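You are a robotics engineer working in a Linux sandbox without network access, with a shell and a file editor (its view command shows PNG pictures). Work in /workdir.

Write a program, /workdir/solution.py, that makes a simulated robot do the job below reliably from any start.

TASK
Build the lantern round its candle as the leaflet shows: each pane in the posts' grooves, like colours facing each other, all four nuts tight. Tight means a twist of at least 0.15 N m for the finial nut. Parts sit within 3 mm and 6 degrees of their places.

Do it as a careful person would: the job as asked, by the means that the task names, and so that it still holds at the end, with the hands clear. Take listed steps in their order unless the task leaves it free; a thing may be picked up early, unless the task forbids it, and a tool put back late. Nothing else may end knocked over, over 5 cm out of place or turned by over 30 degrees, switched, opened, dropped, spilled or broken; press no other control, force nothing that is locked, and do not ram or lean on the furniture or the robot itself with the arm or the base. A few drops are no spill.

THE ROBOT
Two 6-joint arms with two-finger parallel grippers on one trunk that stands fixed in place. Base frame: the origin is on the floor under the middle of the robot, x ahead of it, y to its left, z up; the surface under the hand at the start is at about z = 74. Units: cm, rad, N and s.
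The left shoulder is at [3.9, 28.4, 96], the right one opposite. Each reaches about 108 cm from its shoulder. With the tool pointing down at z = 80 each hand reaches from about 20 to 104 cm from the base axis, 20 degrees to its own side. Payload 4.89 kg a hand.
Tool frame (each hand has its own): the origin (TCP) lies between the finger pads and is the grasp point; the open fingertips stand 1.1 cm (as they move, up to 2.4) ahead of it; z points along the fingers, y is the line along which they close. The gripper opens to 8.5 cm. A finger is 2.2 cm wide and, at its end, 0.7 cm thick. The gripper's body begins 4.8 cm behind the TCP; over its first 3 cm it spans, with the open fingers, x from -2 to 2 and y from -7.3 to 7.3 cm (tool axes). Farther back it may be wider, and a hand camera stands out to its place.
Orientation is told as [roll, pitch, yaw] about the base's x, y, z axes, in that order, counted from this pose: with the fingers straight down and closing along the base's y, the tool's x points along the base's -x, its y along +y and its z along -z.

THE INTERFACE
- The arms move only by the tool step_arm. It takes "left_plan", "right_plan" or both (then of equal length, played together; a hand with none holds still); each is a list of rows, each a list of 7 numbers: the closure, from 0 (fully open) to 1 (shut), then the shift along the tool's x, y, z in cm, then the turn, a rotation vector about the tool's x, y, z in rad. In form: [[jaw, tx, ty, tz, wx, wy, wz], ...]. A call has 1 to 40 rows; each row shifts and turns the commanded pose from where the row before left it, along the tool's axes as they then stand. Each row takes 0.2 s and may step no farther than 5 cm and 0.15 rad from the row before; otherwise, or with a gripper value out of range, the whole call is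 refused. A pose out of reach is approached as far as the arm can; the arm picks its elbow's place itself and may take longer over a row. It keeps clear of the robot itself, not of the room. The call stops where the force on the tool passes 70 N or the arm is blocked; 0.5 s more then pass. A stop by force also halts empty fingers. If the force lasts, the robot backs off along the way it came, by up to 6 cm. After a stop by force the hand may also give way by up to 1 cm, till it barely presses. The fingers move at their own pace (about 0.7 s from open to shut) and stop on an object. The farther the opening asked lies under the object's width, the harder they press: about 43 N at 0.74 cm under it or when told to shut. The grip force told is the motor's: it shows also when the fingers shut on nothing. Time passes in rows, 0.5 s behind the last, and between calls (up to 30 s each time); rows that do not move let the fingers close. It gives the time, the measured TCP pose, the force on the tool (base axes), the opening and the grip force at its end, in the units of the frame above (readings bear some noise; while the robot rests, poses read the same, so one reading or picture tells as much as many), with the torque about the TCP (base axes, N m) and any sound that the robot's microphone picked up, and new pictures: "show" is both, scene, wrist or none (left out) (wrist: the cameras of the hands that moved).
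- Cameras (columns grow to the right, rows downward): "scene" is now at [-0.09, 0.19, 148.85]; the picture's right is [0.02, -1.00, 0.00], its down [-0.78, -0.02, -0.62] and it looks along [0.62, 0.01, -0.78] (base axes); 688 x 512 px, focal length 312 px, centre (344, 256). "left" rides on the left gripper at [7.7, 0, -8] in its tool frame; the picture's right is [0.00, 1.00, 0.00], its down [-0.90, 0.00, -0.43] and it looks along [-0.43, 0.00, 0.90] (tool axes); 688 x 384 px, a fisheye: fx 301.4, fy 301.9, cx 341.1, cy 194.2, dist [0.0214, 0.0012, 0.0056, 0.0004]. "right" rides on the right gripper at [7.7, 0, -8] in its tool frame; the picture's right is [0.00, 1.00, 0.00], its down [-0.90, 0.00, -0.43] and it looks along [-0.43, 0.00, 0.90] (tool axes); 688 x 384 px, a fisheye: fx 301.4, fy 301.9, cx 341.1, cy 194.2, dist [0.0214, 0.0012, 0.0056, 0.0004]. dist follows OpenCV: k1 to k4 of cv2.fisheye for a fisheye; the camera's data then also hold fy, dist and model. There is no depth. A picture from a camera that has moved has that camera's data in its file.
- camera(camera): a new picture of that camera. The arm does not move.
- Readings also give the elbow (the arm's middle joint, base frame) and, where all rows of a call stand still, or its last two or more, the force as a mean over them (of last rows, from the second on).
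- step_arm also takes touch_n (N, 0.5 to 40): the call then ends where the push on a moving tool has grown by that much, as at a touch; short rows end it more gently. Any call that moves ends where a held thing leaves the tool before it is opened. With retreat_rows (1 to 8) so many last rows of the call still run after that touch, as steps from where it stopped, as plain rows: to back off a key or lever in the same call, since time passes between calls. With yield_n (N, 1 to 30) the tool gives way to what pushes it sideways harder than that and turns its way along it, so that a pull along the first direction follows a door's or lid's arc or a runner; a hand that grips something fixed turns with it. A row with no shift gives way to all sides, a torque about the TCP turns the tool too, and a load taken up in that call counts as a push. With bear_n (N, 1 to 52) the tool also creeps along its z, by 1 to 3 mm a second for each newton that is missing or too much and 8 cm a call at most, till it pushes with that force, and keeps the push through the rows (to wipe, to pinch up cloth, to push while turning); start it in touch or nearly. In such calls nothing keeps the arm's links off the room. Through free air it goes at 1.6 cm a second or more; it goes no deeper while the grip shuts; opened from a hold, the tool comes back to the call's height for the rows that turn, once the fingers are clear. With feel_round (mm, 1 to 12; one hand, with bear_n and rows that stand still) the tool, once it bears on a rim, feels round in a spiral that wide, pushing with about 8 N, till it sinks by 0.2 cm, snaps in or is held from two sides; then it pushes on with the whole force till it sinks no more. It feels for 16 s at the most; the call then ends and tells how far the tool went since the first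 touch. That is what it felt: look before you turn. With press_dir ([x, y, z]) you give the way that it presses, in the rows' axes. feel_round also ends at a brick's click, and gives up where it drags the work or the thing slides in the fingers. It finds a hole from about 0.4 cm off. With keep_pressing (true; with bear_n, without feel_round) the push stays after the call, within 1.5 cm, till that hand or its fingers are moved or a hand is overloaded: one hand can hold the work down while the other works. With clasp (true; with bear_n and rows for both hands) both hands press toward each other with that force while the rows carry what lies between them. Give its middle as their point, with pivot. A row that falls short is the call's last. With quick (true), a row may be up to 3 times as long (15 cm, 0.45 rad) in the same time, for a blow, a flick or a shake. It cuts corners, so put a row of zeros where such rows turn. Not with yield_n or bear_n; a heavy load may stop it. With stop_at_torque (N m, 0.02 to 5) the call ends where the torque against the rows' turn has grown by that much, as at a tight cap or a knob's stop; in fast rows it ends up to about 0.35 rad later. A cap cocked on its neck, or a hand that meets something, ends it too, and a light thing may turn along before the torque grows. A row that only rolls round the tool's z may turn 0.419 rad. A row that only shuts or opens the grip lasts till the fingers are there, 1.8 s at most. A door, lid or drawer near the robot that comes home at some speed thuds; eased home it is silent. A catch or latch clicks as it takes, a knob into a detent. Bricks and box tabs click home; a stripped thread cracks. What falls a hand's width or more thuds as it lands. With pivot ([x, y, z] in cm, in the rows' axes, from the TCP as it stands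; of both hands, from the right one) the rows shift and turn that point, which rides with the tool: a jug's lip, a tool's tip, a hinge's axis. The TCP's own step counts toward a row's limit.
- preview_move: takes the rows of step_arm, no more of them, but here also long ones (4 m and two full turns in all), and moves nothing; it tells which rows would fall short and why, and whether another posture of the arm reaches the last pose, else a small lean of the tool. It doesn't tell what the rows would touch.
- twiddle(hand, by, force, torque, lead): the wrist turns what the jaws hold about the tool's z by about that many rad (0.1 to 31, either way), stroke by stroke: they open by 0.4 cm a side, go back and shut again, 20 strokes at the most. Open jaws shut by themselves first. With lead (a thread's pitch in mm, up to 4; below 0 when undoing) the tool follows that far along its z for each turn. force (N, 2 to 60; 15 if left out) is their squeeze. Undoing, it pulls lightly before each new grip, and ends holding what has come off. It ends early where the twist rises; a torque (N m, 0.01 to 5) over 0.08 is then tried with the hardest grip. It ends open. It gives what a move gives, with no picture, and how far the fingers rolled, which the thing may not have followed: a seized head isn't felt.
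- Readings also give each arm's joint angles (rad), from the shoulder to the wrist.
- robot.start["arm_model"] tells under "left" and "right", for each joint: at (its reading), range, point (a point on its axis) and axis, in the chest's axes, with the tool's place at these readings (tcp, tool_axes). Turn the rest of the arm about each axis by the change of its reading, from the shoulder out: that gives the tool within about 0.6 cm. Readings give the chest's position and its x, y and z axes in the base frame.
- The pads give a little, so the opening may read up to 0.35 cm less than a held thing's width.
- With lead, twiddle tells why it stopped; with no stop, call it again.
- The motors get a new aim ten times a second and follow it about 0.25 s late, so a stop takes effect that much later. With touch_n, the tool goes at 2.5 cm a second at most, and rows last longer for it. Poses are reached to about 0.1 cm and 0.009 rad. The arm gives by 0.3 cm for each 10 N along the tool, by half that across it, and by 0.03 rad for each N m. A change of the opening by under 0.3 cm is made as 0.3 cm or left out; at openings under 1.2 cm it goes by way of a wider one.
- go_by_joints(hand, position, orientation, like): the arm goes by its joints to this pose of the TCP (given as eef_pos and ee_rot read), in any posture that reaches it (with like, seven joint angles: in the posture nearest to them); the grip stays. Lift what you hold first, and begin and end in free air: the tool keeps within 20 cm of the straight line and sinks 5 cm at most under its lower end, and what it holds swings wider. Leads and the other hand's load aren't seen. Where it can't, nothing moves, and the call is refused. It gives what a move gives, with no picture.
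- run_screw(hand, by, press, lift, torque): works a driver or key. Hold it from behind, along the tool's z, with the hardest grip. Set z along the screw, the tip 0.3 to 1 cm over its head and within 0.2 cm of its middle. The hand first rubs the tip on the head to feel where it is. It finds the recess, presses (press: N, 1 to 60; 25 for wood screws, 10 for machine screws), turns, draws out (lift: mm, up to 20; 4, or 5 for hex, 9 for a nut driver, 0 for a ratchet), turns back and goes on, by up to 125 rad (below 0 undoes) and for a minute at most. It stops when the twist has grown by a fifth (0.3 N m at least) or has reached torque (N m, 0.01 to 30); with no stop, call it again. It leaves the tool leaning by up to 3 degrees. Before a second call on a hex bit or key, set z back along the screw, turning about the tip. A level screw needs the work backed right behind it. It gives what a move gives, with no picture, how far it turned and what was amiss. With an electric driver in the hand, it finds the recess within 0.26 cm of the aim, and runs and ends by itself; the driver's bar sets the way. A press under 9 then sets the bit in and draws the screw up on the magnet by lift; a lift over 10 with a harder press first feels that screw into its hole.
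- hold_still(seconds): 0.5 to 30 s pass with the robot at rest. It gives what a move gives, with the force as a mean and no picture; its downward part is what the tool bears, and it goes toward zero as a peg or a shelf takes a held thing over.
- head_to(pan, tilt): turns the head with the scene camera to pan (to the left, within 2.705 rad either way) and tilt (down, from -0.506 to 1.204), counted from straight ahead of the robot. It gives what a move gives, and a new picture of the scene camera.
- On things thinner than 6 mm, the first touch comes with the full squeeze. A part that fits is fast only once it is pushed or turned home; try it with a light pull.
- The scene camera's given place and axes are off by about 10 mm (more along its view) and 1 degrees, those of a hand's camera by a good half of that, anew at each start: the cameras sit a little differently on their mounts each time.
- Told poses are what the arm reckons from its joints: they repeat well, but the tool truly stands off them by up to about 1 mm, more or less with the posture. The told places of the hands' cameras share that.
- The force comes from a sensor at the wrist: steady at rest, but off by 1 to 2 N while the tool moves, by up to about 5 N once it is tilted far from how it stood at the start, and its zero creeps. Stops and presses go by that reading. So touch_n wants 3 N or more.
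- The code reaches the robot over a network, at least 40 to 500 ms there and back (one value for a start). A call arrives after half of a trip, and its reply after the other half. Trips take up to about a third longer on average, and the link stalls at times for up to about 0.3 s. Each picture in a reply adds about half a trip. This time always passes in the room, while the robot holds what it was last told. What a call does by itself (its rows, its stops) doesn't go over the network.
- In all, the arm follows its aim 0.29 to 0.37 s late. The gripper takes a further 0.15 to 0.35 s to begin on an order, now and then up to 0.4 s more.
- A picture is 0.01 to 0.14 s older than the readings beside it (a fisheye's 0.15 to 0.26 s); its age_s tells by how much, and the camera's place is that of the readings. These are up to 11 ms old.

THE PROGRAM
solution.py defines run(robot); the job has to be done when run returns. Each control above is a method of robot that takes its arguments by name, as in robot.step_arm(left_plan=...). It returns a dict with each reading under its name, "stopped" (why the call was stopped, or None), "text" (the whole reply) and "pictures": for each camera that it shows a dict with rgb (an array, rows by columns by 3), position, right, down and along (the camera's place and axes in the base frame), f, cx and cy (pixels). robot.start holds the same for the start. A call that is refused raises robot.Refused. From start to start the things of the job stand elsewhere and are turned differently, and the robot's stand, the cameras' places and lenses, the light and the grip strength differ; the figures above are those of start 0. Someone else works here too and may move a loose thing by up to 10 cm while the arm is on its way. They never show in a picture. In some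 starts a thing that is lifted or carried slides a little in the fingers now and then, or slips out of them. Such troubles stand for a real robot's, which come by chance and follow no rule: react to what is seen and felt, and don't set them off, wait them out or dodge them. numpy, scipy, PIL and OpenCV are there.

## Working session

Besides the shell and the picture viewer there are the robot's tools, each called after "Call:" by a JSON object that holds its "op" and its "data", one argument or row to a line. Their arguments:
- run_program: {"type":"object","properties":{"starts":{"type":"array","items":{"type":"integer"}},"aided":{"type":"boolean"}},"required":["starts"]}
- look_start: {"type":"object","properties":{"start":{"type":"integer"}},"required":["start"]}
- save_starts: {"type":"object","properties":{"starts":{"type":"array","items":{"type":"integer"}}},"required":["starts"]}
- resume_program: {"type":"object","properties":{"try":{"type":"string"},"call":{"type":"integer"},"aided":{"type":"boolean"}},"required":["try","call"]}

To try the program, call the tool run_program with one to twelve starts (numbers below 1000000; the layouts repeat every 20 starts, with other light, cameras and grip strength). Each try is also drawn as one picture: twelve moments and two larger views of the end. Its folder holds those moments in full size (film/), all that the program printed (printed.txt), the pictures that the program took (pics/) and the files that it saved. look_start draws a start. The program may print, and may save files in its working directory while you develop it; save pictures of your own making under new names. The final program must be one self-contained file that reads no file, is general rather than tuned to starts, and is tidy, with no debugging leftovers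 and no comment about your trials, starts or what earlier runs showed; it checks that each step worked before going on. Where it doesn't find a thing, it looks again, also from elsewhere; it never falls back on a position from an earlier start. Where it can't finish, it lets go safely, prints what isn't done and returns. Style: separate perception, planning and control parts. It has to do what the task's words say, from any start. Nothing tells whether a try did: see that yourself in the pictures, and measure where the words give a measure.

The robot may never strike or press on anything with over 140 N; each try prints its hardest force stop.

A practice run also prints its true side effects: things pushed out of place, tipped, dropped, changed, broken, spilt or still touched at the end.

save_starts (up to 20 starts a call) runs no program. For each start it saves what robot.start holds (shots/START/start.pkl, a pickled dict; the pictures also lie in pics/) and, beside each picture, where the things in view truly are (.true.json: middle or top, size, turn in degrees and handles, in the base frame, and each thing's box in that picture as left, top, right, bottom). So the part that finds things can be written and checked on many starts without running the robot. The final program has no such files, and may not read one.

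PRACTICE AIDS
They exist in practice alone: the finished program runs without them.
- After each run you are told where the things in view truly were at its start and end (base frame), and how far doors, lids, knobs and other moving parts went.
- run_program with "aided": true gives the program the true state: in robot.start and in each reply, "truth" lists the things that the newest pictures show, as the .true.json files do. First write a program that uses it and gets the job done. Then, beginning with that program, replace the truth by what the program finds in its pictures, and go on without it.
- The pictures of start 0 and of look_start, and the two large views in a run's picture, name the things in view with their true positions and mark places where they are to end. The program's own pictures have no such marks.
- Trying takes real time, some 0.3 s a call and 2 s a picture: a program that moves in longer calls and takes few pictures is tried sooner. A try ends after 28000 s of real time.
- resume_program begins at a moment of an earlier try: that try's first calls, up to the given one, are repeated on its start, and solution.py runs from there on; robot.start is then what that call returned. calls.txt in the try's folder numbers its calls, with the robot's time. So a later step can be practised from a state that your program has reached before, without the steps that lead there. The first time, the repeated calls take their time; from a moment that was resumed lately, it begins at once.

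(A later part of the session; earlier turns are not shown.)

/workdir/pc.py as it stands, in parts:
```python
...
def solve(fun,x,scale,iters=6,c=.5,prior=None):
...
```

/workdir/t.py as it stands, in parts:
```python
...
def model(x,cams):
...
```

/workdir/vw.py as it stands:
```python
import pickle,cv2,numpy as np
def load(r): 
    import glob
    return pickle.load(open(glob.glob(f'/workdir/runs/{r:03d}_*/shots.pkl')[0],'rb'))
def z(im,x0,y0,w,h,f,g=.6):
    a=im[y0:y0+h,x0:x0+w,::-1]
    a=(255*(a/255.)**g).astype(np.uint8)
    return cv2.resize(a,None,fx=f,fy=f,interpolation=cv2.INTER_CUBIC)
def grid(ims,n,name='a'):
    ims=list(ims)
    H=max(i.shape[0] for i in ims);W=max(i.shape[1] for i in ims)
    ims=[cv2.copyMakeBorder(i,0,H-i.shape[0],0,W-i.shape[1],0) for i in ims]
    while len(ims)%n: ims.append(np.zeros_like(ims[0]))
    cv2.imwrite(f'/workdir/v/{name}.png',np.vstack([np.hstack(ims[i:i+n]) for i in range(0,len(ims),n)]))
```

```bash
mkdir -p /workdir/src; cd /workdir/src; cat > a_geometry.py <<'E'
"""Builds the leaded lantern: candle, posts, panes, roof and nuts, in the leaflet's order.

Units are cm, rad and N. A pose is a 4 x 4 matrix. A part's own frame has its
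origin in the middle of its foot, with z up.
"""
from dataclasses import dataclass, field

import cv2
import numpy as np
from scipy.ndimage import gaussian_filter1d
from scipy.spatial.transform import Rotation

# =============================================================================
# The kit, the hand and geometry helpers
# =============================================================================

QUARTER = np.pi / 2

BASE_HALF, BASE_FLOOR, BASE_RIM = 6.9, 0.8, 1.1
RING_INNER, RING_OUTER, RING_TOP = 2.31, 2.62, 1.85
ROD_OFFSET, ROD_TOP = 5.2, 13.4
CANDLE_RADIUS, CANDLE_HEIGHT = 2.2, 5.0
POST_HALF, POST_HEIGHT, BORE_RADIUS = 1.0, 11.0, 0.34
PANE_HALF, PANE_SKIN, PANE_HEIGHT = 4.5, 0.15, 10.8
ROOF_HALF, ROOF_PLATE, ROOF_HOLE = 6.6, 0.3, 0.4
KNOB_RADIUS, KNOB_TOP = 1.7, 4.2
NUT_RADIUS, NUT_COLLAR, NUT_HEIGHT = 1.3, 1.3, 2.2
BOARD_TOP, RACK_FLOOR = 1.4, 0.8

FULL_OPENING = 8.5
FINGERS_DOWN = np.diag([-1.0, 1.0, -1.0])


def pose(position=(0, 0, 0), axes=None):
    result = np.eye(4)
    result[:3, 3] = position
    if axes is not None:
        result[:3, :3] = axes
    return result


def rotation(vector):
    return cv2.Rodrigues(np.asarray(vector, float))[0]


def rotation_vector(axes):
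    return Rotation.from_matrix(axes[:3, :3]).as_rotvec()


def upright(position, yaw=0.0):
    return pose(position, rotation([0, 0, yaw]))


def tool_pose(position, yaw=0.0, tilt=0.0):
    """Fingers down, turned by yaw, and leaning away from the hand's camera by tilt."""
    return pose(position, rotation([0, 0, yaw]) @ rotation([0, -tilt, 0]) @ FINGERS_DOWN)


def inverse(frame):
    return pose(-frame[:3, :3].T @ frame[:3, 3], frame[:3, :3].T)


def carry_points(frame, points):
    return np.asarray(points, float) @ frame[:3, :3].T + frame[:3, 3]


def shifted(frame, offset):
    return pose(frame[:3, 3] + offset, frame[:3, :3])


def raised(frame, height):
    return shifted(frame, [0, 0, height])


def at_height(frame, z):
    return raised(frame, z - frame[2, 3])


def nudged(frame, step):
    """The frame shifted by step[:3] and turned by step[3:], both in its own axes."""
    return frame @ pose(step[:3], rotation(step[3:]))


def yaw_of(frame):
    """The turn about the vertical, read from the y axis so that it also suits a leaning tool."""
    return np.arctan2(-frame[0, 1], frame[1, 1])


def lean_of(frame):
    return np.arccos(min(1.0, abs(frame[2, 2])))


def wrapped(angle, period=2 * np.pi):
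    return (angle + period / 2) % period - period / 2


def gap(first, second):
    """The distance between two frames, seen from above."""
    return float(np.hypot(*(first[:2, 3] - second[:2, 3])))


def fingertip(opening):
    """How far the fingertips stand ahead of the TCP."""
    return 1.1 + 5.4 * (np.sqrt(1 - ((opening / 2 - 0.5) / 5.715) ** 2) - 0.755)


def hand_boxes(opening):
    """The gripper as (middle, half sizes) boxes in the tool frame."""
    tip, half = fingertip(opening), opening / 2
    boxes = [((0, 0, -6.3), (2.0, 7.3 - 0.15 * (FULL_OPENING - opening), 1.5))]
    for side in (-1, 1):
        boxes.append(((0, side * (half + 0.4), tip - 1.0), (1.1, 0.4, 1.0)))
        boxes.append(((0, side * (half + 0.7), tip - 3.0), (1.15, 0.7, 1.0)))
        boxes.append(((0, side * (half + 1.9), (tip - 8.6) / 2), (1.9, 1.6, (tip + 1.0) / 2)))
    return [(np.array(middle, float), np.array(size)) for middle, size in boxes]


_PITCH = np.radians(25.5)
NOMINAL_MOUNT = pose([7.7, 0, -8], np.array([[0, 1, 0],
                                             [-np.cos(_PITCH), 0, -np.sin(_PITCH)],
                                             [-np.sin(_PITCH), 0, np.cos(_PITCH)]]).T)
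E
cat > b_fit.py <<'E'
from a_geometry import *
# =============================================================================
# Perception: cameras and the fitting of edge models
# =============================================================================


class View:
    """A picture with its camera's pose. A hand's view also knows the tool's pose and opening."""

    def __init__(self, picture, tcp=None, mount=None, opening=None):
        self.rgb = picture["rgb"].astype(np.float32)
        self.focal = np.array([picture["f"], picture.get("fy", picture["f"])])
        self.centre = np.array([picture["cx"], picture["cy"]])
        self.dist = picture.get("dist")
        left, _, right = np.linalg.svd(np.column_stack([picture[k] for k in ("right", "down", "along")]))
        self.camera = pose(picture["position"], left @ right)
        self.tool, self.opening = None, opening
        if tcp is not None:
            self.tool = pose(tcp, self.camera[:3, :3] @ NOMINAL_MOUNT[:3, :3].T)
            self.camera = self.tool @ mount

    @property
    def eye(self):
        return self.camera[:3, 3]

    def _bend(self, angle):
        return 1 + sum(k * angle ** (2 * n + 2) for n, k in enumerate(self.dist))

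    def pixels(self, local):
        """Where points, given in the camera's frame, show in the picture."""
        if self.dist is None:
            return local[..., :2] / np.maximum(local[..., 2:], 1e-3) * self.focal + self.centre
        radius = np.maximum(np.hypot(local[..., 0], local[..., 1]), 1e-9)
        angle = np.minimum(np.arctan2(radius, local[..., 2]), 1.6)
        return local[..., :2] * (angle * self._bend(angle) / radius)[..., None] * self.focal + self.centre

    def project(self, points):
        return self.pixels(carry_points(inverse(self.camera), points))

    def rays(self, pixels):
        flat = (np.asarray(pixels, float) - self.centre) / self.focal
        if self.dist is None:
            local = np.concatenate([flat, np.ones_like(flat[..., :1])], -1)
        else:
            bent = angle = np.maximum(np.linalg.norm(flat, axis=-1), 1e-9)
            for _ in range(6):
                angle = bent / self._bend(np.minimum(angle, 1.4))
            local = np.concatenate([flat * (np.sin(angle) / bent)[..., None], np.cos(angle)[..., None]], -1)
        return local @ self.camera[:3, :3].T

    def on_plane(self, pixels, z):
        rays = self.rays(pixels)
        return self.eye + rays * ((z - self.eye[2]) / np.minimum(rays[..., 2], -1e-3))[..., None]

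    def framed(self, pixels, margin=4):
        rows, columns = self.rgb.shape[:2]
        inside = ((pixels > margin) & (pixels < [columns - margin, rows - margin])).all(-1)
        if self.dist is not None:
            inside &= np.linalg.norm(pixels - self.centre, axis=-1) < 330
        return inside

    def sees(self, points):
        """Which points are in the picture and not behind the hand's own fingers."""
        seen = self.framed(self.project(points))
        if self.tool is not None:
            back = inverse(self.tool)
            eye, ends = carry_points(back, self.eye), carry_points(back, points)
            for middle, half in hand_boxes(self.opening):
                seen &= ~crosses_box(eye - middle, ends - middle, half + 0.06)
        return seen

    def colours(self, pixels):
        return resample(self.rgb, pixels)


def resample(image, pixels):
    grid = np.asarray(pixels, np.float32).reshape(len(pixels), -1, 2)
    values = cv2.remap(image, grid, None, cv2.INTER_CUBIC, borderMode=cv2.BORDER_REPLICATE)
    return values.reshape(np.shape(pixels)[:-1] + image.shape[2:])


def crosses_box(start, ends, half):
    """Whether each line from start to an end passes through the box of these half sizes round the origin."""
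    way = ends - start
    way = np.where(np.abs(way) < 1e-9, 1e-9, way)
    first, second = (-half - start) / way, (half - start) / way
    enter, leave = np.minimum(first, second).max(-1), np.maximum(first, second).min(-1)
    return (enter < leave) & (enter < 1) & (leave > 0)


# How an edge's inner side differs from its outer side, as a direction in RGB.
ANY = np.zeros(3)
DARKER = -np.array([0.75, 0.6, 0.28])
BRASSY = np.array([0.75, 0.55, -0.37])
LESS_BLUE = np.array([0.3, 0.0, -0.95])
PALER = np.array([0.1, 0.4, 0.9])


class Edges:
    """Points along a part's edges: place, direction, outward side, contrast and name of each."""

    def __init__(self):
        self.rows, self.names = np.zeros((0, 4, 3)), np.zeros(0, "U8")

    def add(self, name, points, along, outward, contrast):
        self.rows = np.concatenate([self.rows, np.stack(np.broadcast_arrays(points, along, outward, contrast), 1)])
        self.names = np.concatenate([self.names, [name] * len(points)])

    def line(self, name, start, end, outward, contrast, spacing, margin=0.12):
        start, end = np.array(start, float), np.array(end, float)
        length = np.linalg.norm(end - start)
        steps = np.linspace(margin, length - margin, max(2, round(length / spacing)))[:, None]
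        along = (end - start) / length
        self.add(name, start + steps * along, along, np.array(outward, float), contrast)

    def circle(self, name, middle, radius, contrast, count, eye=None, facing=None):
        """With facing 1 or -1, only the arc that is turned to the eye or away from it."""
        angles = np.linspace(0, 2 * np.pi, count, endpoint=False)
        outward = np.stack([np.cos(angles), np.sin(angles), 0 * angles], 1)
        if facing:
            outward = outward[facing * (outward @ (eye - middle) - radius) > 0]
        self.add(name, middle + radius * outward, np.cross([0, 0, 1], outward), outward, contrast)

    def flanks(self, name, radius, low, high, eye, contrast, spacing):
        """The two outlines of an upright cylinder."""
        distance = np.hypot(*eye[:2])
        if distance > 1.5 * radius:
            for side in (-1, 1):
                angle = np.arctan2(eye[1], eye[0]) + side * np.arccos(radius / distance)
                out = np.array([np.cos(angle), np.sin(angle), 0])
                self.line(name, radius * out + [0, 0, low], radius * out + [0, 0, high], out, contrast, spacing)


def box_sides(half_x, half_y):
    """For each side of an upright box: its normal, its direction, its distance and its half length."""
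    for quarter in range(4):
        axes = rotation([0, 0, quarter * QUARTER])
        depth, half = (half_x, half_y) if quarter % 2 == 0 else (half_y, half_x)
        yield axes[:, 0], axes[:, 1], depth, half


def box_flanks(edges, half_x, half_y, low, high, eye, contrast, spacing):
    """The upright edges of a box that bound it against what lies behind."""
    for x in (-half_x, half_x):
        for y in (-half_y, half_y):
            if ((eye[0] - x) * x > 0) != ((eye[1] - y) * y > 0):
                out = np.cross([0, 0, 1], eye - [x, y, 0])
                out *= np.sign(out @ [x, y, 0]) / np.linalg.norm(out)
                edges.line("flank", [x, y, low], [x, y, high], out, contrast, spacing)


UP = np.array([0, 0, 1.0])


def base_edges(eye):
    edges = Edges()
    for out, along, depth, half in box_sides(BASE_HALF, BASE_HALF):
        if eye @ out < depth + 0.3:
            middle = out * depth + UP * BASE_RIM
            edges.line("plate", middle - along * half, middle + along * half, out, DARKER, 0.55, 0.6)
    edges.circle("ring", UP * RING_TOP, RING_OUTER, BRASSY, 48, eye, -1)
    edges.circle("ring", UP * RING_TOP, RING_INNER, -BRASSY, 48, eye, 1)
    return edges


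def candle_edges(eye):
    edges = Edges()
    edges.circle("top", UP * CANDLE_HEIGHT, CANDLE_RADIUS, PALER, 48, eye, -1)
    edges.circle("brim", UP * CANDLE_HEIGHT, CANDLE_RADIUS, ANY, 48, eye, 1)
    edges.flanks("flank", CANDLE_RADIUS, 1.0, CANDLE_HEIGHT, eye, ANY, 0.4)
    return edges


def post_edges(eye):
    edges = Edges()
    edges.circle("bore", UP * POST_HEIGHT, BORE_RADIUS, DARKER, 20)
    for out, along, depth, half in box_sides(POST_HALF, POST_HALF):
        for side in (-1, 1):
            start, end = out * depth + side * along * 0.2, out * depth + side * along * half
            edges.line("top", start + UP * POST_HEIGHT, end + UP * POST_HEIGHT, out, ANY, 0.16)
            if eye @ out > depth + 1:
                edges.line("foot", start, end, out, ANY, 0.16)
    box_flanks(edges, POST_HALF, POST_HALF, 0.2, POST_HEIGHT - 0.2, eye, ANY, 0.45)
    return edges


def pane_edges(eye):
    edges = Edges()
    for out, along, depth, half in box_sides(PANE_HALF, PANE_SKIN):
        start, end = out * depth - along * half, out * depth + along * half
        name, spacing, margin = ("top", 0.35, 0.2) if half > 1 else ("end", 0.03, 0.12)
        edges.line(name, start + UP * PANE_HEIGHT, end + UP * PANE_HEIGHT, out, ANY, spacing, margin)
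        if eye @ out > depth + 1:
            edges.line("foot", start, end, out, ANY, spacing, margin)
    box_flanks(edges, PANE_HALF, PANE_SKIN, 0.2, PANE_HEIGHT - 0.2, eye, ANY, 0.4)
    return edges


def roof_edges(eye):
    edges = Edges()
    for out, along, depth, half in box_sides(ROOF_HALF, ROOF_HALF):
        middle = out * depth + UP * (ROOF_PLATE if eye @ out < depth else 0)
        edges.line("plate", middle - along * half, middle + along * half, out, DARKER, 0.45, 0.4)
    edges.circle("knob", UP * KNOB_TOP, KNOB_RADIUS, BRASSY, 32, eye, -1)
    return edges


def nut_edges(eye):
    edges = Edges()
    edges.circle("collar", UP * NUT_COLLAR, NUT_RADIUS, LESS_BLUE, 60)
    return edges


def find_steps(view, pixels, normals, contrasts, reach):
    """For each pixel, the offset along its normal to the nearest fitting step in colour, and its strength."""
    offsets = np.arange(-reach - 2, reach + 2.01, 0.25)
    sideways = normals[:, ::-1] * [-1, 1]
    grid = (pixels[:, None, None] + offsets[:, None, None] * normals[:, None, None]
            + np.array([-1.2, 0, 1.2])[:, None] * sideways[:, None, None])
    fall = -4 * gaussian_filter1d(view.colours(grid).mean(2), 2.8, axis=1, order=1, mode="nearest")
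    slope = np.where(contrasts.any(1)[:, None], np.einsum("nsc,nc->ns", fall, contrasts),
                     np.linalg.norm(fall, axis=2))
    peaks = (slope >= np.roll(slope, 1, 1)) & (slope > np.roll(slope, -1, 1)) & (np.abs(offsets) <= reach)
    merit = np.sqrt(np.maximum(slope, 0)) * peaks * np.exp(-0.5 * (offsets / (reach + 0.5)) ** 2)
    rows, best = np.arange(len(pixels)), np.clip(merit.argmax(1), 2, len(offsets) - 3)
    before, top, after = (slope[rows, best + step] for step in (-2, 0, 2))
    fine = np.clip(0.5 * (before - after) / np.minimum(before - 2 * top + after, -1e-6), -1, 1)
    return offsets[best] + 0.5 * fine, np.where(merit[rows, best] > 0, top, 0)


@dataclass
class Fit:
    """A fitted pose, and for each point that was in view its edge's name and whether it was met."""
    pose: np.ndarray
    mount_step: np.ndarray
    names: np.ndarray
    met: np.ndarray

    def share(self, *names):
        chosen = np.isin(self.names, names) if names else np.ones(len(self.met), bool)
        return float(self.met[chosen].mean()) if chosen.sum() >= 2 else 0.0


def match_edges(view, camera, place, model, reach, hidden):
    """Model points with the pixels at which their edges show, the edges' normals and their strength."""
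    local = inverse(camera) @ place
    edges = model(inverse(local)[:3, 3])
    world = carry_points(place, edges.rows[:, 0])
    keep = view.sees(world)
    if hidden:
        keep &= ~hidden(view, world)
    points, along, outward, contrasts = edges.rows[keep].transpose(1, 0, 2)
    if not len(points):
        return points, np.zeros((0, 2)), np.zeros((0, 2)), np.zeros(0), edges.names[keep]
    pixels, ahead, outside = (view.pixels(carry_points(local, points + 0.01 * way)) for way in (0, along, outward))
    normals = (ahead - pixels)[:, ::-1] * [-1, 1]
    normals *= np.where(((outside - pixels) * normals).sum(1) < 0, -1, 1)[:, None]
    normals /= np.linalg.norm(normals, axis=1, keepdims=True) + 1e-12
    offsets, strength = find_steps(view, pixels, normals, contrasts, reach)
    return points, pixels + offsets[:, None] * normals, normals, strength, edges.names[keep]


def fit_edges(views, model, start, spread, reaches=(6, 3, 1.5, 1.5), mount_spread=(0,) * 6, hidden=None,
              pivot=(0, 0, 0)):
    """Moves a model from its start pose until its edges lie on those in the views.

    spread tells how far each shift and turn about the pivot may be off (0 holds it);
    mount_spread does the same for the camera on its hand.
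    """
    spread = np.array([*spread, *mount_spread], float)
    free, step = np.flatnonzero(spread), np.zeros(12)

    def poses(step):
        place = nudged(start @ pose(pivot), step[:6]) @ inverse(pose(pivot))
        return place, [nudged(view.camera, step[6:]) for view in views]

    def misses(step):
        place, cameras = poses(step)
        return np.concatenate([
            ((view.pixels(carry_points(inverse(camera) @ place, points)) - pixels) * normals).sum(1)
            for view, camera, (points, pixels, normals, _, _) in zip(views, cameras, matches)])

    for reach in reaches:
        place, cameras = poses(step)
        matches = [match_edges(view, camera, place, model, reach, hidden) for view, camera in zip(views, cameras)]
        strength = np.concatenate([match[3] for match in matches])
        trust = np.clip((strength - 1.5) / 8, 0, 1) / 0.5 ** 2
        for softness in (0.6 * reach, 0.3 * reach, 0.25 * reach):
            miss = misses(step)
            slopes = np.stack([(misses(step + 1e-4 * np.eye(12)[n]) - miss) / 1e-4 for n in free], 1)
            weighted = slopes.T * trust / (1 + (miss / softness) ** 2)
            prior = 1 / spread[free] ** 2
            step[free] -= np.linalg.solve(weighted @ slopes + np.diag(prior), weighted @ miss + prior * step[free])
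    met = (np.abs(misses(step)) < 0.9) & (strength > 2.5)
    return Fit(poses(step)[0], step[6:], np.concatenate([match[4] for match in matches]), met)


def calibrate(views, base):
    """The base's pose and the camera's true mount, from one hand's views of the base."""
    fit = fit_edges(views, base_edges, base, (2, 2, 0.15, 0, 0, 0.1), (16, 10, 5, 2.5, 1.5, 1.5),
                    mount_spread=(0.6, 0.6, 0.6, 0.015, 0.015, 0.015))
    return fit, nudged(inverse(views[0].tool) @ views[0].camera, fit.mount_step)
E
cat > e_control.py <<'E'
from b_fit import *
# =============================================================================
# Control: one arm
# =============================================================================


class Setback(Exception):
    """A step didn't work out; the hand is to be freed and the step tried anew."""


class Arm:
    """Moves one hand through poses, grips, and takes the hand's pictures."""

    STILL = [0.0] * 6

    def __init__(self, robot, side):
        self.robot, self.side = robot, side
        self.shoulder = np.array(robot.start["arm_model"][side]["point"][0][:2])
        self.mount = NOMINAL_MOUNT
        self.reading = robot.start
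        self.aim = self.pose
        self.jaw = 0.0

    @property
    def pose(self):
        axes = Rotation.from_euler("xyz", self.reading[self.side + "_ee_rot"]).as_matrix()
        return pose(self.reading[self.side + "_eef_pos"], axes @ FINGERS_DOWN)

    @property
    def opening(self):
        return self.reading[self.side + "_width"]

    @property
    def force(self):
        return np.array(self.reading.get(self.side + "_mean force", self.reading[self.side + "_ft_force"]))

    def wrist_yaw(self, frame):
        """The tool's yaw, counted so that the last joint needn't pass its stop."""
        bearing = np.arctan2(*(frame[:2, 3] - self.shoulder)[::-1])
        return bearing + wrapped(yaw_of(frame) - bearing)

    def _between(self, start, end, stride):
        """Poses from start to end, easing in and out."""
        yaws = [self.wrist_yaw(frame) for frame in (start, end)]
        first, last = (rotation([0, 0, -yaw]) @ frame[:3, :3] for yaw, frame in zip(yaws, (start, end)))
        swing, way = rotation_vector(first.T @ last), end[:3, 3] - start[:3, 3]
        size = max(np.linalg.norm(way) / stride, (abs(yaws[1] - yaws[0]) + np.linalg.norm(swing)) / 0.14)
        count = int(np.ceil(size + 1e-6))
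        steps = np.ones(count) if count < 3 or stride < 1 else np.array([0.35, 0.7, *np.ones(count - 2), 0.7, 0.35])
        return [pose(start[:3, 3] + part * way,
                     rotation([0, 0, yaws[0] + part * (yaws[1] - yaws[0])]) @ first @ rotation(part * swing))
                for part in np.cumsum(steps) / steps.sum()]

    def send(self, rows, **options):
        plan = [[float(value) for value in (self.jaw, *row)] for row in rows]
        self.reading = self.robot.step_arm(**{self.side + "_plan": plan}, **options)
        return self.reading["stopped"]

    def follow(self, *targets, stride=4.0, **options):
        """Goes through the targets. Returns why it stopped early, or None."""
        frames = [self.aim]
        for target in targets:
            frames += self._between(frames[-1], target, stride)
        steps = [inverse(before) @ after for before, after in zip(frames, frames[1:])]
        rows = [[*step[:3, 3], *rotation_vector(step)] for step in steps] + [self.STILL] * 2
        for first in range(0, len(rows), 40):
            stopped = self.send(rows[first:first + 40], **options)
            if stopped:
                self.aim = self.pose
                return stopped
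        self.aim = frames[-1]
        return None

    def move(self, *targets, stride=4.0):
        """Goes through free air."""
        for _ in range(3):
            stopped = self.follow(*targets, stride=stride)
            if stopped:
                raise Setback(f"the {self.side} hand was stopped: {stopped}")
            miss = inverse(self.aim) @ self.pose
            if np.linalg.norm(miss[:3, 3]) < 0.12 and np.linalg.norm(rotation_vector(miss)) < 0.012:
                return
            self.aim, targets = self.pose, targets[-1:]
        if np.linalg.norm(miss[:3, 3]) > 0.5:
            raise Setback(f"the {self.side} hand fell short of its aim")

    def feel(self, target, force=5.0, stride=0.45):
        """Goes slowly to the target. True if it touched something on the way."""
        return self.follow(target, stride=stride, touch_n=force) is not None

    def grip(self, opening):
        self.jaw = float(np.clip(1 - opening / FULL_OPENING, 0, 1))
        self.send([self.STILL])
        return self.opening

    def look(self):
        picture = self.robot.camera(camera=self.side)["pictures"][self.side]
        return View(picture, self.pose[:3, 3], self.mount, self.opening)
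E
cd ..; cat > build.py <<'E'
import sys,re
out=[]
for f in sys.argv[1:]:
    s=open(f).read()
    s=re.sub(r'^from [a-z]_\w+ import \*\n','',s,flags=re.M)
    out.append(s.strip('\n'))
open('/workdir/solution.py','w').write('\n\n\n'.join(out)+'\n')
E
cat > dbg.py <<'E'
import pickle as _pk
np.set_printoptions(precision=3,suppress=True,linewidth=170)
_look=Arm.look; _N=[0]
def _look2(self):
    v=_look(self); import inspect
    d=dict(v.__dict__); d['rgb']=v.rgb.astype(np.uint8); d['side']=self.side; d['by']=[f.function for f in inspect.stack()[1:5]]; d['t']=self.reading['time_s']
    _pk.dump(d,open('view%03d.pkl'%_N[0],'wb')); print('   [view %d t=%.0f %s]'%(_N[0],d['t'],d['by'][0])); _N[0]+=1
    return v
Arm.look=_look2
E
cat > exp5.py <<'E'
def P(T): return np.r_[T[:3,3],rotation_vector(T)]
def st(a,tag): print(tag,'tcp',a.pose[:3,3],'rot',a.reading[a.side+'_ee_rot'],'F',a.force,'M',a.reading[a.side+'_moment'],'w',a.opening,a.reading[a.side+'_grasp_force'],'t',a.reading['time_s'],a.reading['stopped'] or '')
def tr(a,name): print('   truth',[(t['centre'],t['yaw'],t['tilt']) for t in a.robot.camera(camera=a.side)['truth'] if name in t['name']])
def run(robot):
    A={s:Arm(robot,s) for s in('left','right')}; L,R=A['left'],A['right']
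    park={'left':tool_pose([45,50,102]),'right':tool_pose([45,-50,102])}
    B={}
    R.move(park['right'])
    for a in(L,R):
        V=[]
        for yaw,tilt,off in((0,0,(0,0,0)),(1.57,0,(0,0,0)),(-1.57,0,(0,0,0)),(0,-.45,(4,0,0)),(0,.3,(-3,0,2)),(0,0,(4,5,4))):
            a.move(tool_pose(np.array([66,2.5,92.])+off,yaw,tilt)); V.append(a.look())
        f,a.mount=calibrate(V,upright([66.5,2,74])); B[a.side]=f.pose
        print(a.side,P(f.pose),f.mount_step,f.share())
        a.move(park[a.side])
    # table height by touch
    for w in(0,2.6,4.4,8.5):
        R.move(tool_pose([45,-25,90]),tool_pose([45,-25,77.5])) if w==0 else R.move(tool_pose([45,-25,77.5]))
        R.grip(w); R.feel(tool_pose([45,-25,74.8]),4,.1); st(R,'table %.1f tip %.2f'%(w,fingertip(w)))
        R.move(tool_pose([45,-25,77.5]))
    R.move(tool_pose([45,-25,90]))
    # candle
    z=B['right'][2,3]
    R.grip(6.5); R.move(tool_pose([55.6,-33.1,88])); v=R.look()
    f=fit_edges([v],candle_edges,upright([55.6,-33.1,z]),(1,1,0,0,0,0)); print('candle',P(f.pose),f.share())
    G=tool_pose([0,0,4.9]); print(R.feel(f.pose@G)); R.look(); R.grip(0); st(R,'candle held')
    R.move(raised(f.pose@G,15)); st(R,'lifted'); R.look()
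    R.move(raised(B['right']@G,15),raised(B['right']@G,2.4)); R.look()
    R.feel(raised(B['right']@G,.4),4,.2); st(R,'candle down'); R.grip(5.6); R.move(raised(B['right']@G,12)); tr(R,'candle')
    R.move(park['right'])
    z=B['left'][2,3]; L.grip(3.6)
    for (px,py),(sx,sy),yaw0,yaw1 in(((67.4,20.9),(-1,1),0,0),((66.9,14.3),(-1,-1),0,QUARTER),((73.9,20.4),(1,1),0,-QUARTER),((73.5,13.9),(1,-1),-QUARTER,QUARTER)):
        L.move(tool_pose([px,py,98],yaw0-.07),tool_pose([px,py,91],yaw0-.07)); v=L.look()
        f=fit_edges([v],post_edges,upright([px,py,z+1.4],yaw0-.07),(1,1,0,0,0,.1)); print('post',P(f.pose),f.share(),f.share('bore'),f.share('top'))
        G=tool_pose([0,0,POST_HEIGHT-1.0]); L.move(raised(f.pose@G,3.8)); print(L.feel(f.pose@G)); L.look(); L.grip(0); st(L,'post held')
        held=inverse(L.pose)@f.pose
        L.move(raised(f.pose@G,2.5),stride=.8); st(L,'lift');L.move(raised(f.pose@G,13)); v=L.look()
        f=fit_edges([v],post_edges,v.tool@held,(.2,.2,.3,.02,.02,.02),pivot=(0,0,10)); print('in hand',P(inverse(v.tool@held)@f.pose),[f.share(n) for n in('bore','top','flank','foot')])
        goal=B['left']@upright([sx*5.2,sy*5.2,ROD_TOP+.3],yaw1)
        L.move(raised(goal,.7)@inverse(held),goal@inverse(held)); v=L.look()
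        f=fit_edges([v],post_edges,v.tool@held,(.2,.2,.3,.02,.02,.02),pivot=(0,0,10)); print('in hand',P(inverse(v.tool@held)@f.pose),[f.share(n) for n in('bore','top','flank','foot')])
        held=inverse(v.tool)@f.pose
        for k in range(4):
            e=(goal[:3,3]-(L.pose@held)[:3,3]); print('  err',e)
            if np.hypot(*e[:2])<.035: break
            L.follow(shifted(L.aim,e*[1,1,0]))
        st(L,'above'); t=L.feel(raised(L.aim,-2),5,.15); st(L,'enter')
        if t:
            L.send([L.STILL]*3,bear_n=6,feel_round=3); print(L.reading['text']); L.aim=L.pose; st(L,'felt')
        for k in range(4):
            t=L.feel(raised(L.aim,-3),8); st(L,'down')
            if t: break
        L.grip(3.6); st(L,'released'); L.move(raised(L.aim,6)); L.look(); tr(L,'post')
        L.move(at_height(L.aim,98))
E
python3 build.py src/a_geometry.py src/b_fit.py src/e_control.py dbg.py exp5.py; python3 -c "import solution"
```

```text
(no output)
```

Call:
{"op": "run_program", "data": {
  "starts": [4],
  "aided": true
}}

```text
start 4: the program ran to its end; ended at 300 s after 156 calls; force stops 0; side effects: none; picture: runs/007_start4/film.png
truly, at the start (base frame, cm): lantern candle middle [55.6, -33.1, 76.9], turned -29.0 degrees; grooved post middle [67.4, 20.9, 80.9], turned -94.0 degrees; grooved post middle [66.9, 14.3, 80.9], turned -94.0 degrees; grooved post middle [73.9, 20.4, 80.9], turned -94.0 degrees; grooved post middle [73.5, 13.9, 80.9], turned -94.0 degrees; amber pane middle [75.8, -9.6, 80.2], turned 6.0 degrees; violet pane middle [77.0, -21.5, 80.2], turned 6.0 degrees; amber pane middle [76.2, -13.5, 80.2], turned 6.0 degrees; violet pane middle [76.6, -17.5, 80.2], turned 6.0 degrees; lantern roof middle [48.8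, 20.9, 76.1], turned -4.0 degrees; finial nut middle [66.6, -12.1, 75.1], turned -30.0 degrees; finial nut middle [54.1, -12.7, 75.1], turned -108.0 degrees; finial nut middle [69.1, -32.4, 75.1], turned -145.0 degrees; finial nut middle [47.8, -13.1, 75.1], turned -46.0 degrees; peg board middle [70.4, 17.4, 75.5], turned -94.0 degrees; lantern base middle [66.0, 2.5, 80.7], turned -90.0 degrees
truly, at the end (base frame, cm): lantern candle middle [66.0, 2.5, 78.1], turned -31.0 degrees; grooved post middle [60.8, 7.6, 80.7], turned -90.0 degrees; grooved post middle [60.8, -2.7, 80.7], turned 0.0 degrees; grooved post middle [71.2, 7.8, 80.7], turned -180.0 degrees; grooved post middle [71.2, -2.7, 80.7], turned 90.0 degrees; amber pane middle [75.8, -9.6, 80.2], turned 6.0 degrees; violet pane middle [77.0, -21.5, 80.2], turned 6.0 degrees; amber pane middle [76.2, -13.5, 80.2], turned 6.0 degrees; violet pane middle [76.6, -17.5, 80.2], turned 6.0 degrees; lantern roof middle [48.8, 20.9, 76.1], turned -4.0 degrees; finial nut middle [66.6, -12.1, 75.1], turned -30.0 degrees; finial nut middle [54.1, -12.7, 75.1], turned -108.0 degrees; finial nut middle [69.1, -32.4, 75.1], turned -145.0 degrees; finial nut middle [47.8, -13.1, 75.1], turned -46.0 degrees; lantern base middle [66.0, 2.5, 80.7], turned -90.0 degrees; pane rack middle [76.4, -15.5, 75.7], turned -84.0 degrees
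0.07, 0.0] w 1.98 43.3 t 252.0 
down tcp [71.23  7.77 86.76] rot [-0.002, 0.0, -1.571] F [-0.38  0.01 -0.44] M [0.01, -0.02, 0.01] w 1.98 43.4 t 254.6 
down tcp [71.16  7.79 85.26] rot [-0.002, 0.0, -1.571] F [-0.8  0.2  1.3] M [0.0, -0.09, 0.01] w 1.98 42.5 t 256.6 stopped in row 7 (left hand): the force on the tool changed by as much as was asked; the commanded pose now lies on the row's line, as far along as the tool got
released tcp [71.15  7.8  85.26] rot [0.0, 0.0, -1.571] F [-0.6   0.16  0.41] M [0.05, -0.11, 0.01] w 3.65 0.0 t 258.0 
   [view 30 t=260 run]
   truth [([60.8, 7.6, 80.7], -90.0, 0), ([60.8, -2.7, 80.7], 0.0, 0), ([71.2, 7.8, 80.7], -180.0, 0), ([73.5, 13.9, 80.9], -94.0, 0)]
   [view 31 t=264 run]
post [73.523 13.856 75.426 -0.    -0.    -1.64 ] 0.9661016949152542 1.0 0.975
False
   [view 32 t=268 run]
post held tcp [73.54 13.85 85.41] rot [0.0, -0.002, -1.644] F [-0.74 -0.07  0.47] M [0.01, -0.12, 0.02] w 1.98 43.0 t 270.0 
lift tcp [73.54 13.86 87.83] rot [-0.002, -0.002, -1.644] F [-0.4  -0.08 -1.26] M [0.0, -0.05, -0.02] w 1.98 42.7 t 272.0 
   [view 33 t=274 run]
in hand [ 0.044 -0.024 -0.078 -0.009  0.004 -0.002] [1.0, 0.9444444444444444, 0.84375, 1.0]
   [view 34 t=281 run]
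in hand [ 0.027  0.003 -0.14  -0.009  0.014  0.007] [0.95, 0.6428571428571429, 0.7142857142857143, 0.9]
  err [ 0.016 -0.01   0.15 ]
above tcp [71.16 -2.67 97.7 ] rot [0.0, 0.003, 1.562] F [-0.53  0.01 -0.78] M [0.05, -0.06, -0.01] w 1.98 43.1 t 280.9 
enter tcp [71.2  -2.66 95.81] rot [0.0, 0.003, 1.562] F [-0.34 -0.17 -0.94] M [0.04, -0.05, 0.0] w 1.98 42.8 t 285.1 
down tcp [71.17 -2.67 92.73] rot [0.0, 0.003, 1.562] F [-0.07  0.09 -0.5 ] M [-0.01, 0.01, 0.02] w 1.98 42.5 t 287.7 
down tcp [71.17 -2.67 89.79] rot [0.0, 0.003, 1.562] F [-0.48  0.13 -0.71] M [-0.01, -0.08, 0.01] w 1.98 42.9 t 290.3 
down tcp [71.16 -2.66 86.71] rot [0.0, 0.003, 1.562] F [-0.55  0.04 -0.63] M [-0.02, -0.12, 0.0] w 1.98 42.5 t 292.9 
down tcp [71.19 -2.66 85.21] rot [0.0, 0.002, 1.562] F [-0.5 -0.2  0.4] M [0.05, -0.04, 0.01] w 1.98 42.9 t 294.9 stopped in row 7 (left hand): the force on the tool changed by as much as was asked; the commanded pose now lies on the row's line, as far along as the tool got
released tcp [71.19 -2.66 85.21] rot [0.0, 0.002, 1.562] F [-0.06 -0.48 -0.04] M [0.05, -0.01, 0.0] w 3.65 0.0 t 296.3 
   [view 35 t=298 run]
   truth [([60.8, 7.6, 80.7], -90.0, 0), ([60.8, -2.7, 80.7], 0.0, 0), ([71.2, 7.8, 80.7], -180.0, 0), ([71.2, -2.7, 80.7], 90.0, 0)]
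```

```bash
cd /workdir; cat runs/007_start4/printed.txt | grep -v '^\(left_\|right_\|chest\|head\)' | cut -c1-220 | head -64
```

```text
   [view 0 t=6 run]
   [view 1 t=10 run]
   [view 2 t=16 run]
   [view 3 t=21 run]
   [view 4 t=24 run]
   [view 5 t=26 run]
left [65.993  2.494 74.026  0.     0.    -0.001] [-0.255 -0.065  0.604  0.003 -0.001 -0.013] 0.970886075949367
   [view 6 t=36 run]
   [view 7 t=40 run]
   [view 8 t=46 run]
   [view 9 t=51 run]
   [view 10 t=54 run]
   [view 11 t=56 run]
right [66.025  2.484 73.981  0.     0.    -0.001] [-0.122  0.915 -0.246  0.005  0.004 -0.002] 0.9803695150115473
table 0.0 tip 2.40 tcp [ 44.94 -24.95  76.36] rot [0.0, 0.002, 0.0] F [0.  0.2 0. ] M [-0.03, -0.05, 0.0] w 0.0 34.9 t 71.6 stopped in row 14 (right hand): the force on the tool changed by as much as was asked; the comma
table 2.6 tip 2.37 tcp [ 45.01 -25.02  76.34] rot [0.0, 0.002, 0.0] F [ 0.1 -0.2  0.2] M [0.01, -0.01, 0.01] w 2.59 0.1 t 79.3 stopped in row 14 (right hand): the force on the tool changed by as much as was asked; the co
table 4.4 tip 2.18 tcp [ 44.99 -25.02  76.14] rot [0.0, 0.002, 0.0] F [ 0.  -0.1  0. ] M [-0.01, -0.01, 0.0] w 4.42 0.3 t 87.4 stopped in row 17 (right hand): the force on the tool changed by as much as was asked; the co
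table 8.5 tip 1.10 tcp [ 45.02 -25.04  75.08] rot [0.0, -0.007, 0.0] F [ 0.4  0.3 -0.1] M [-0.05, 0.01, 0.0] w 8.48 0.1 t 97.8 stopped in row 27 (right hand): the force on the tool changed by as much as was asked; the co
   [view 12 t=106 run]
candle [ 55.868 -32.99   73.981   0.      0.      0.   ] 0.6470588235294118
False
   [view 13 t=111 run]
candle held tcp [ 55.85 -32.91  78.98] rot [0.0, 0.002, 0.0] F [ 0.14 -0.1   0.76] M [0.01, 0.06, 0.01] w 4.35 42.4 t 113.6 
lifted tcp [ 55.88 -32.94  93.84] rot [0.0, 0.002, 0.0] F [ 0.18 -0.02 -2.13] M [-0.01, 0.03, 0.0] w 4.35 42.6 t 117.4 
   [view 14 t=117 run]
   [view 15 t=122 run]
candle down tcp [66.12  2.51 80.58] rot [0.0, -0.003, 0.0] F [ 3.   0.5 -2.4] M [0.02, -0.22, 0.01] w 4.35 42.7 t 124.5 stopped in row 7 (right hand): the force on the tool changed by as much as was asked; the commanded 
   truth [([66.0, 2.5, 78.1], -31.0, 0)]
   [view 16 t=141 run]
post [67.3   20.899 75.426  0.     0.    -0.064] 0.9576271186440678 1.0 0.925
False
   [view 17 t=146 run]
post held tcp [67.28 20.9  85.45] rot [-0.005, 0.0, -0.063] F [-0.43 -0.36  0.11] M [0.07, -0.08, -0.01] w 1.98 42.6 t 147.7 
lift tcp [67.29 20.9  87.89] rot [-0.005, 0.0, -0.063] F [-0.42  0.23 -1.38] M [-0.06, -0.06, -0.01] w 1.98 42.6 t 149.7 
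   [view 18 t=152 run]
in hand [ 0.079  0.012 -0.163 -0.005  0.01  -0.004] [0.85, 0.7222222222222222, 1.0, 1.0]
   [view 19 t=155 run]
in hand [ 0.048  0.015 -0.183 -0.005  0.016  0.007] [0.9, 0.9565217391304348, 0.9090909090909091, 1.0]
  err [-0.061 -0.016  0.123]
  err [-0.061 -0.016  0.123]
  err [0.079 0.084 0.173]
  err [-0.041 -0.026  0.193]
above tcp [60.65  7.74 97.82] rot [-0.009, -0.002, -0.005] F [-0.19 -0.05 -1.25] M [0.02, 0.02, 0.0] w 1.98 43.1 t 160.7 
enter tcp [60.68  7.74 95.82] rot [-0.009, -0.002, -0.005] F [-0.56 -0.01 -0.55] M [0.04, -0.06, 0.0] w 1.98 42.6 t 164.8 
down tcp [60.7   7.73 92.86] rot [-0.009, -0.002, -0.005] F [-0.31 -0.07 -1.06] M [0.04, -0.01, 0.01] w 1.98 42.7 t 167.4 
down tcp [60.71  7.72 89.84] rot [-0.009, -0.002, -0.005] F [-0.28  0.09 -0.72] M [0.02, 0.0, -0.01] w 1.98 42.8 t 170.0 
down tcp [60.66  7.67 86.82] rot [-0.009, -0.002, -0.005] F [-0.79  0.3  -0.08] M [0.07, -0.15, 0.01] w 1.98 42.5 t 172.6 
down tcp [60.71  7.65 85.24] rot [-0.007, -0.002, -0.005] F [-1.4  0.3  1.5] M [0.05, -0.14, 0.01] w 1.98 42.8 t 174.6 stopped in row 7 (left hand): the force on the tool changed by as much as was asked; the commanded po
released tcp [60.71  7.66 85.24] rot [-0.009, -0.002, -0.005] F [-0.86  0.12  0.63] M [0.07, -0.14, 0.0] w 3.65 0.1 t 176.2 
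   [view 20 t=178 run]
   truth [([60.8, 7.6, 80.7], -90.0, 0), ([66.9, 14.3, 80.9], -94.0, 0), ([73.9, 20.4, 80.9], -94.0, 0), ([73.5, 13.9, 80.9], -94.0, 0)]
   [view 21 t=182 run]
post [66.876 14.324 75.426  0.     0.    -0.052] 0.9576271186440678 1.0 0.875
False
   [view 22 t=187 run]
post held tcp [66.82 14.29 85.41] rot [-0.005, 0.003, -0.05] F [-0.49 -0.56  0.57] M [0.04, -0.08, 0.0] w 1.98 42.4 t 188.6 
lift tcp [66.85 14.35 87.94] rot [-0.005, 0.003, -0.05] F [-0.93 -0.01 -1.38] M [0.05, -0.11, 0.0] w 1.98 42.6 t 190.6 
   [view 23 t=193 run]
in hand [ 0.104 -0.021 -0.156 -0.005  0.01   0.012] [0.95, 0.6086956521739131, 0.96875, 1.0]
   [view 24 t=197 run]
in hand [ 0.06  -0.07  -0.063 -0.01   0.002  0.   ] [0.95, 0.5357142857142857, 0.7222222222222222, 1.0]
  err [-0.103 -0.046  0.053]
  err [ 0.017 -0.056  0.053]
  err [-0.003  0.044  0.053]
```

```bash
cd /workdir; cat > ov.py <<'E'
import sys,glob,pickle
sys.path.insert(0,'/workdir/src')
from b_fit import *
from vw import grid
np.set_printoptions(precision=3,suppress=True,linewidth=170)
def P(T): return np.r_[T[:3,3],rotation_vector(T)]
def rdir(r): return glob.glob(f'/workdir/runs/{r:03d}_*')[0]
def lv(r,n):
    d=pickle.load(open(f'{rdir(r)}/view{n:03d}.pkl','rb')); v=View.__new__(View); v.__dict__.update(d); v.rgb=v.rgb.astype(np.float32); return v
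def show(v,box=None,f=3,fits=(),g=.6,at=None,size=(160,160)):
    if at is not None:
        c=v.project(np.array(at,float)); box=(int(np.clip(c[0]-size[0]/2,0,688-size[0])),int(np.clip(c[1]-size[1]/2,0,v.rgb.shape[0]-size[1])),*size)
    x0,y0,w,h=box or (0,0,688,v.rgb.shape[0])
    a=(255*(np.clip(v.rgb[y0:y0+h,x0:x0+w,::-1],0,255)/255.)**g).astype(np.uint8)
    a=cv2.resize(a,None,fx=f,fy=f,interpolation=cv2.INTER_CUBIC)
    for model,T in fits:
        e=model(carry_points(inverse(T),v.eye)); W=carry_points(T,e.rows[:,0]); s=v.sees(W)
        for p,ok in zip(v.project(W),s):
            q=((p-[x0,y0]+.5)*f-.5)
            cv2.circle(a,(int(round(q[0])),int(round(q[1]))),1,(0,0,255) if ok else (255,128,0),-1)
    return a
E
python3 - <<'E'
from ov import *
ims=[]
for n in(18,19,24,34):
    v=lv(7,n); f=fit_edges([v],post_edges,v.tool@inverse(tool_pose([0,0,10])),(.2,.2,.3,.02,.02,.02),pivot=(0,0,10))
    ims.append(show(v,(265,120,110,240),3,[(post_edges,f.pose)]))
v=lv(7,12); ims.append(show(v,at=(55.6,-33.1,77),size=(110,160),fits=[(candle_edges,upright([55.6,-33.1,74]))]))
v=lv(7,14); ims.append(show(v,(250,130,165,240),2))
v=lv(7,15); ims.append(show(v,(250,130,165,240),2))
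v=lv(7,35); ims.append(show(v,(250,130,165,240),2))
grid(ims,4)
E
```

```text
(no output)
```

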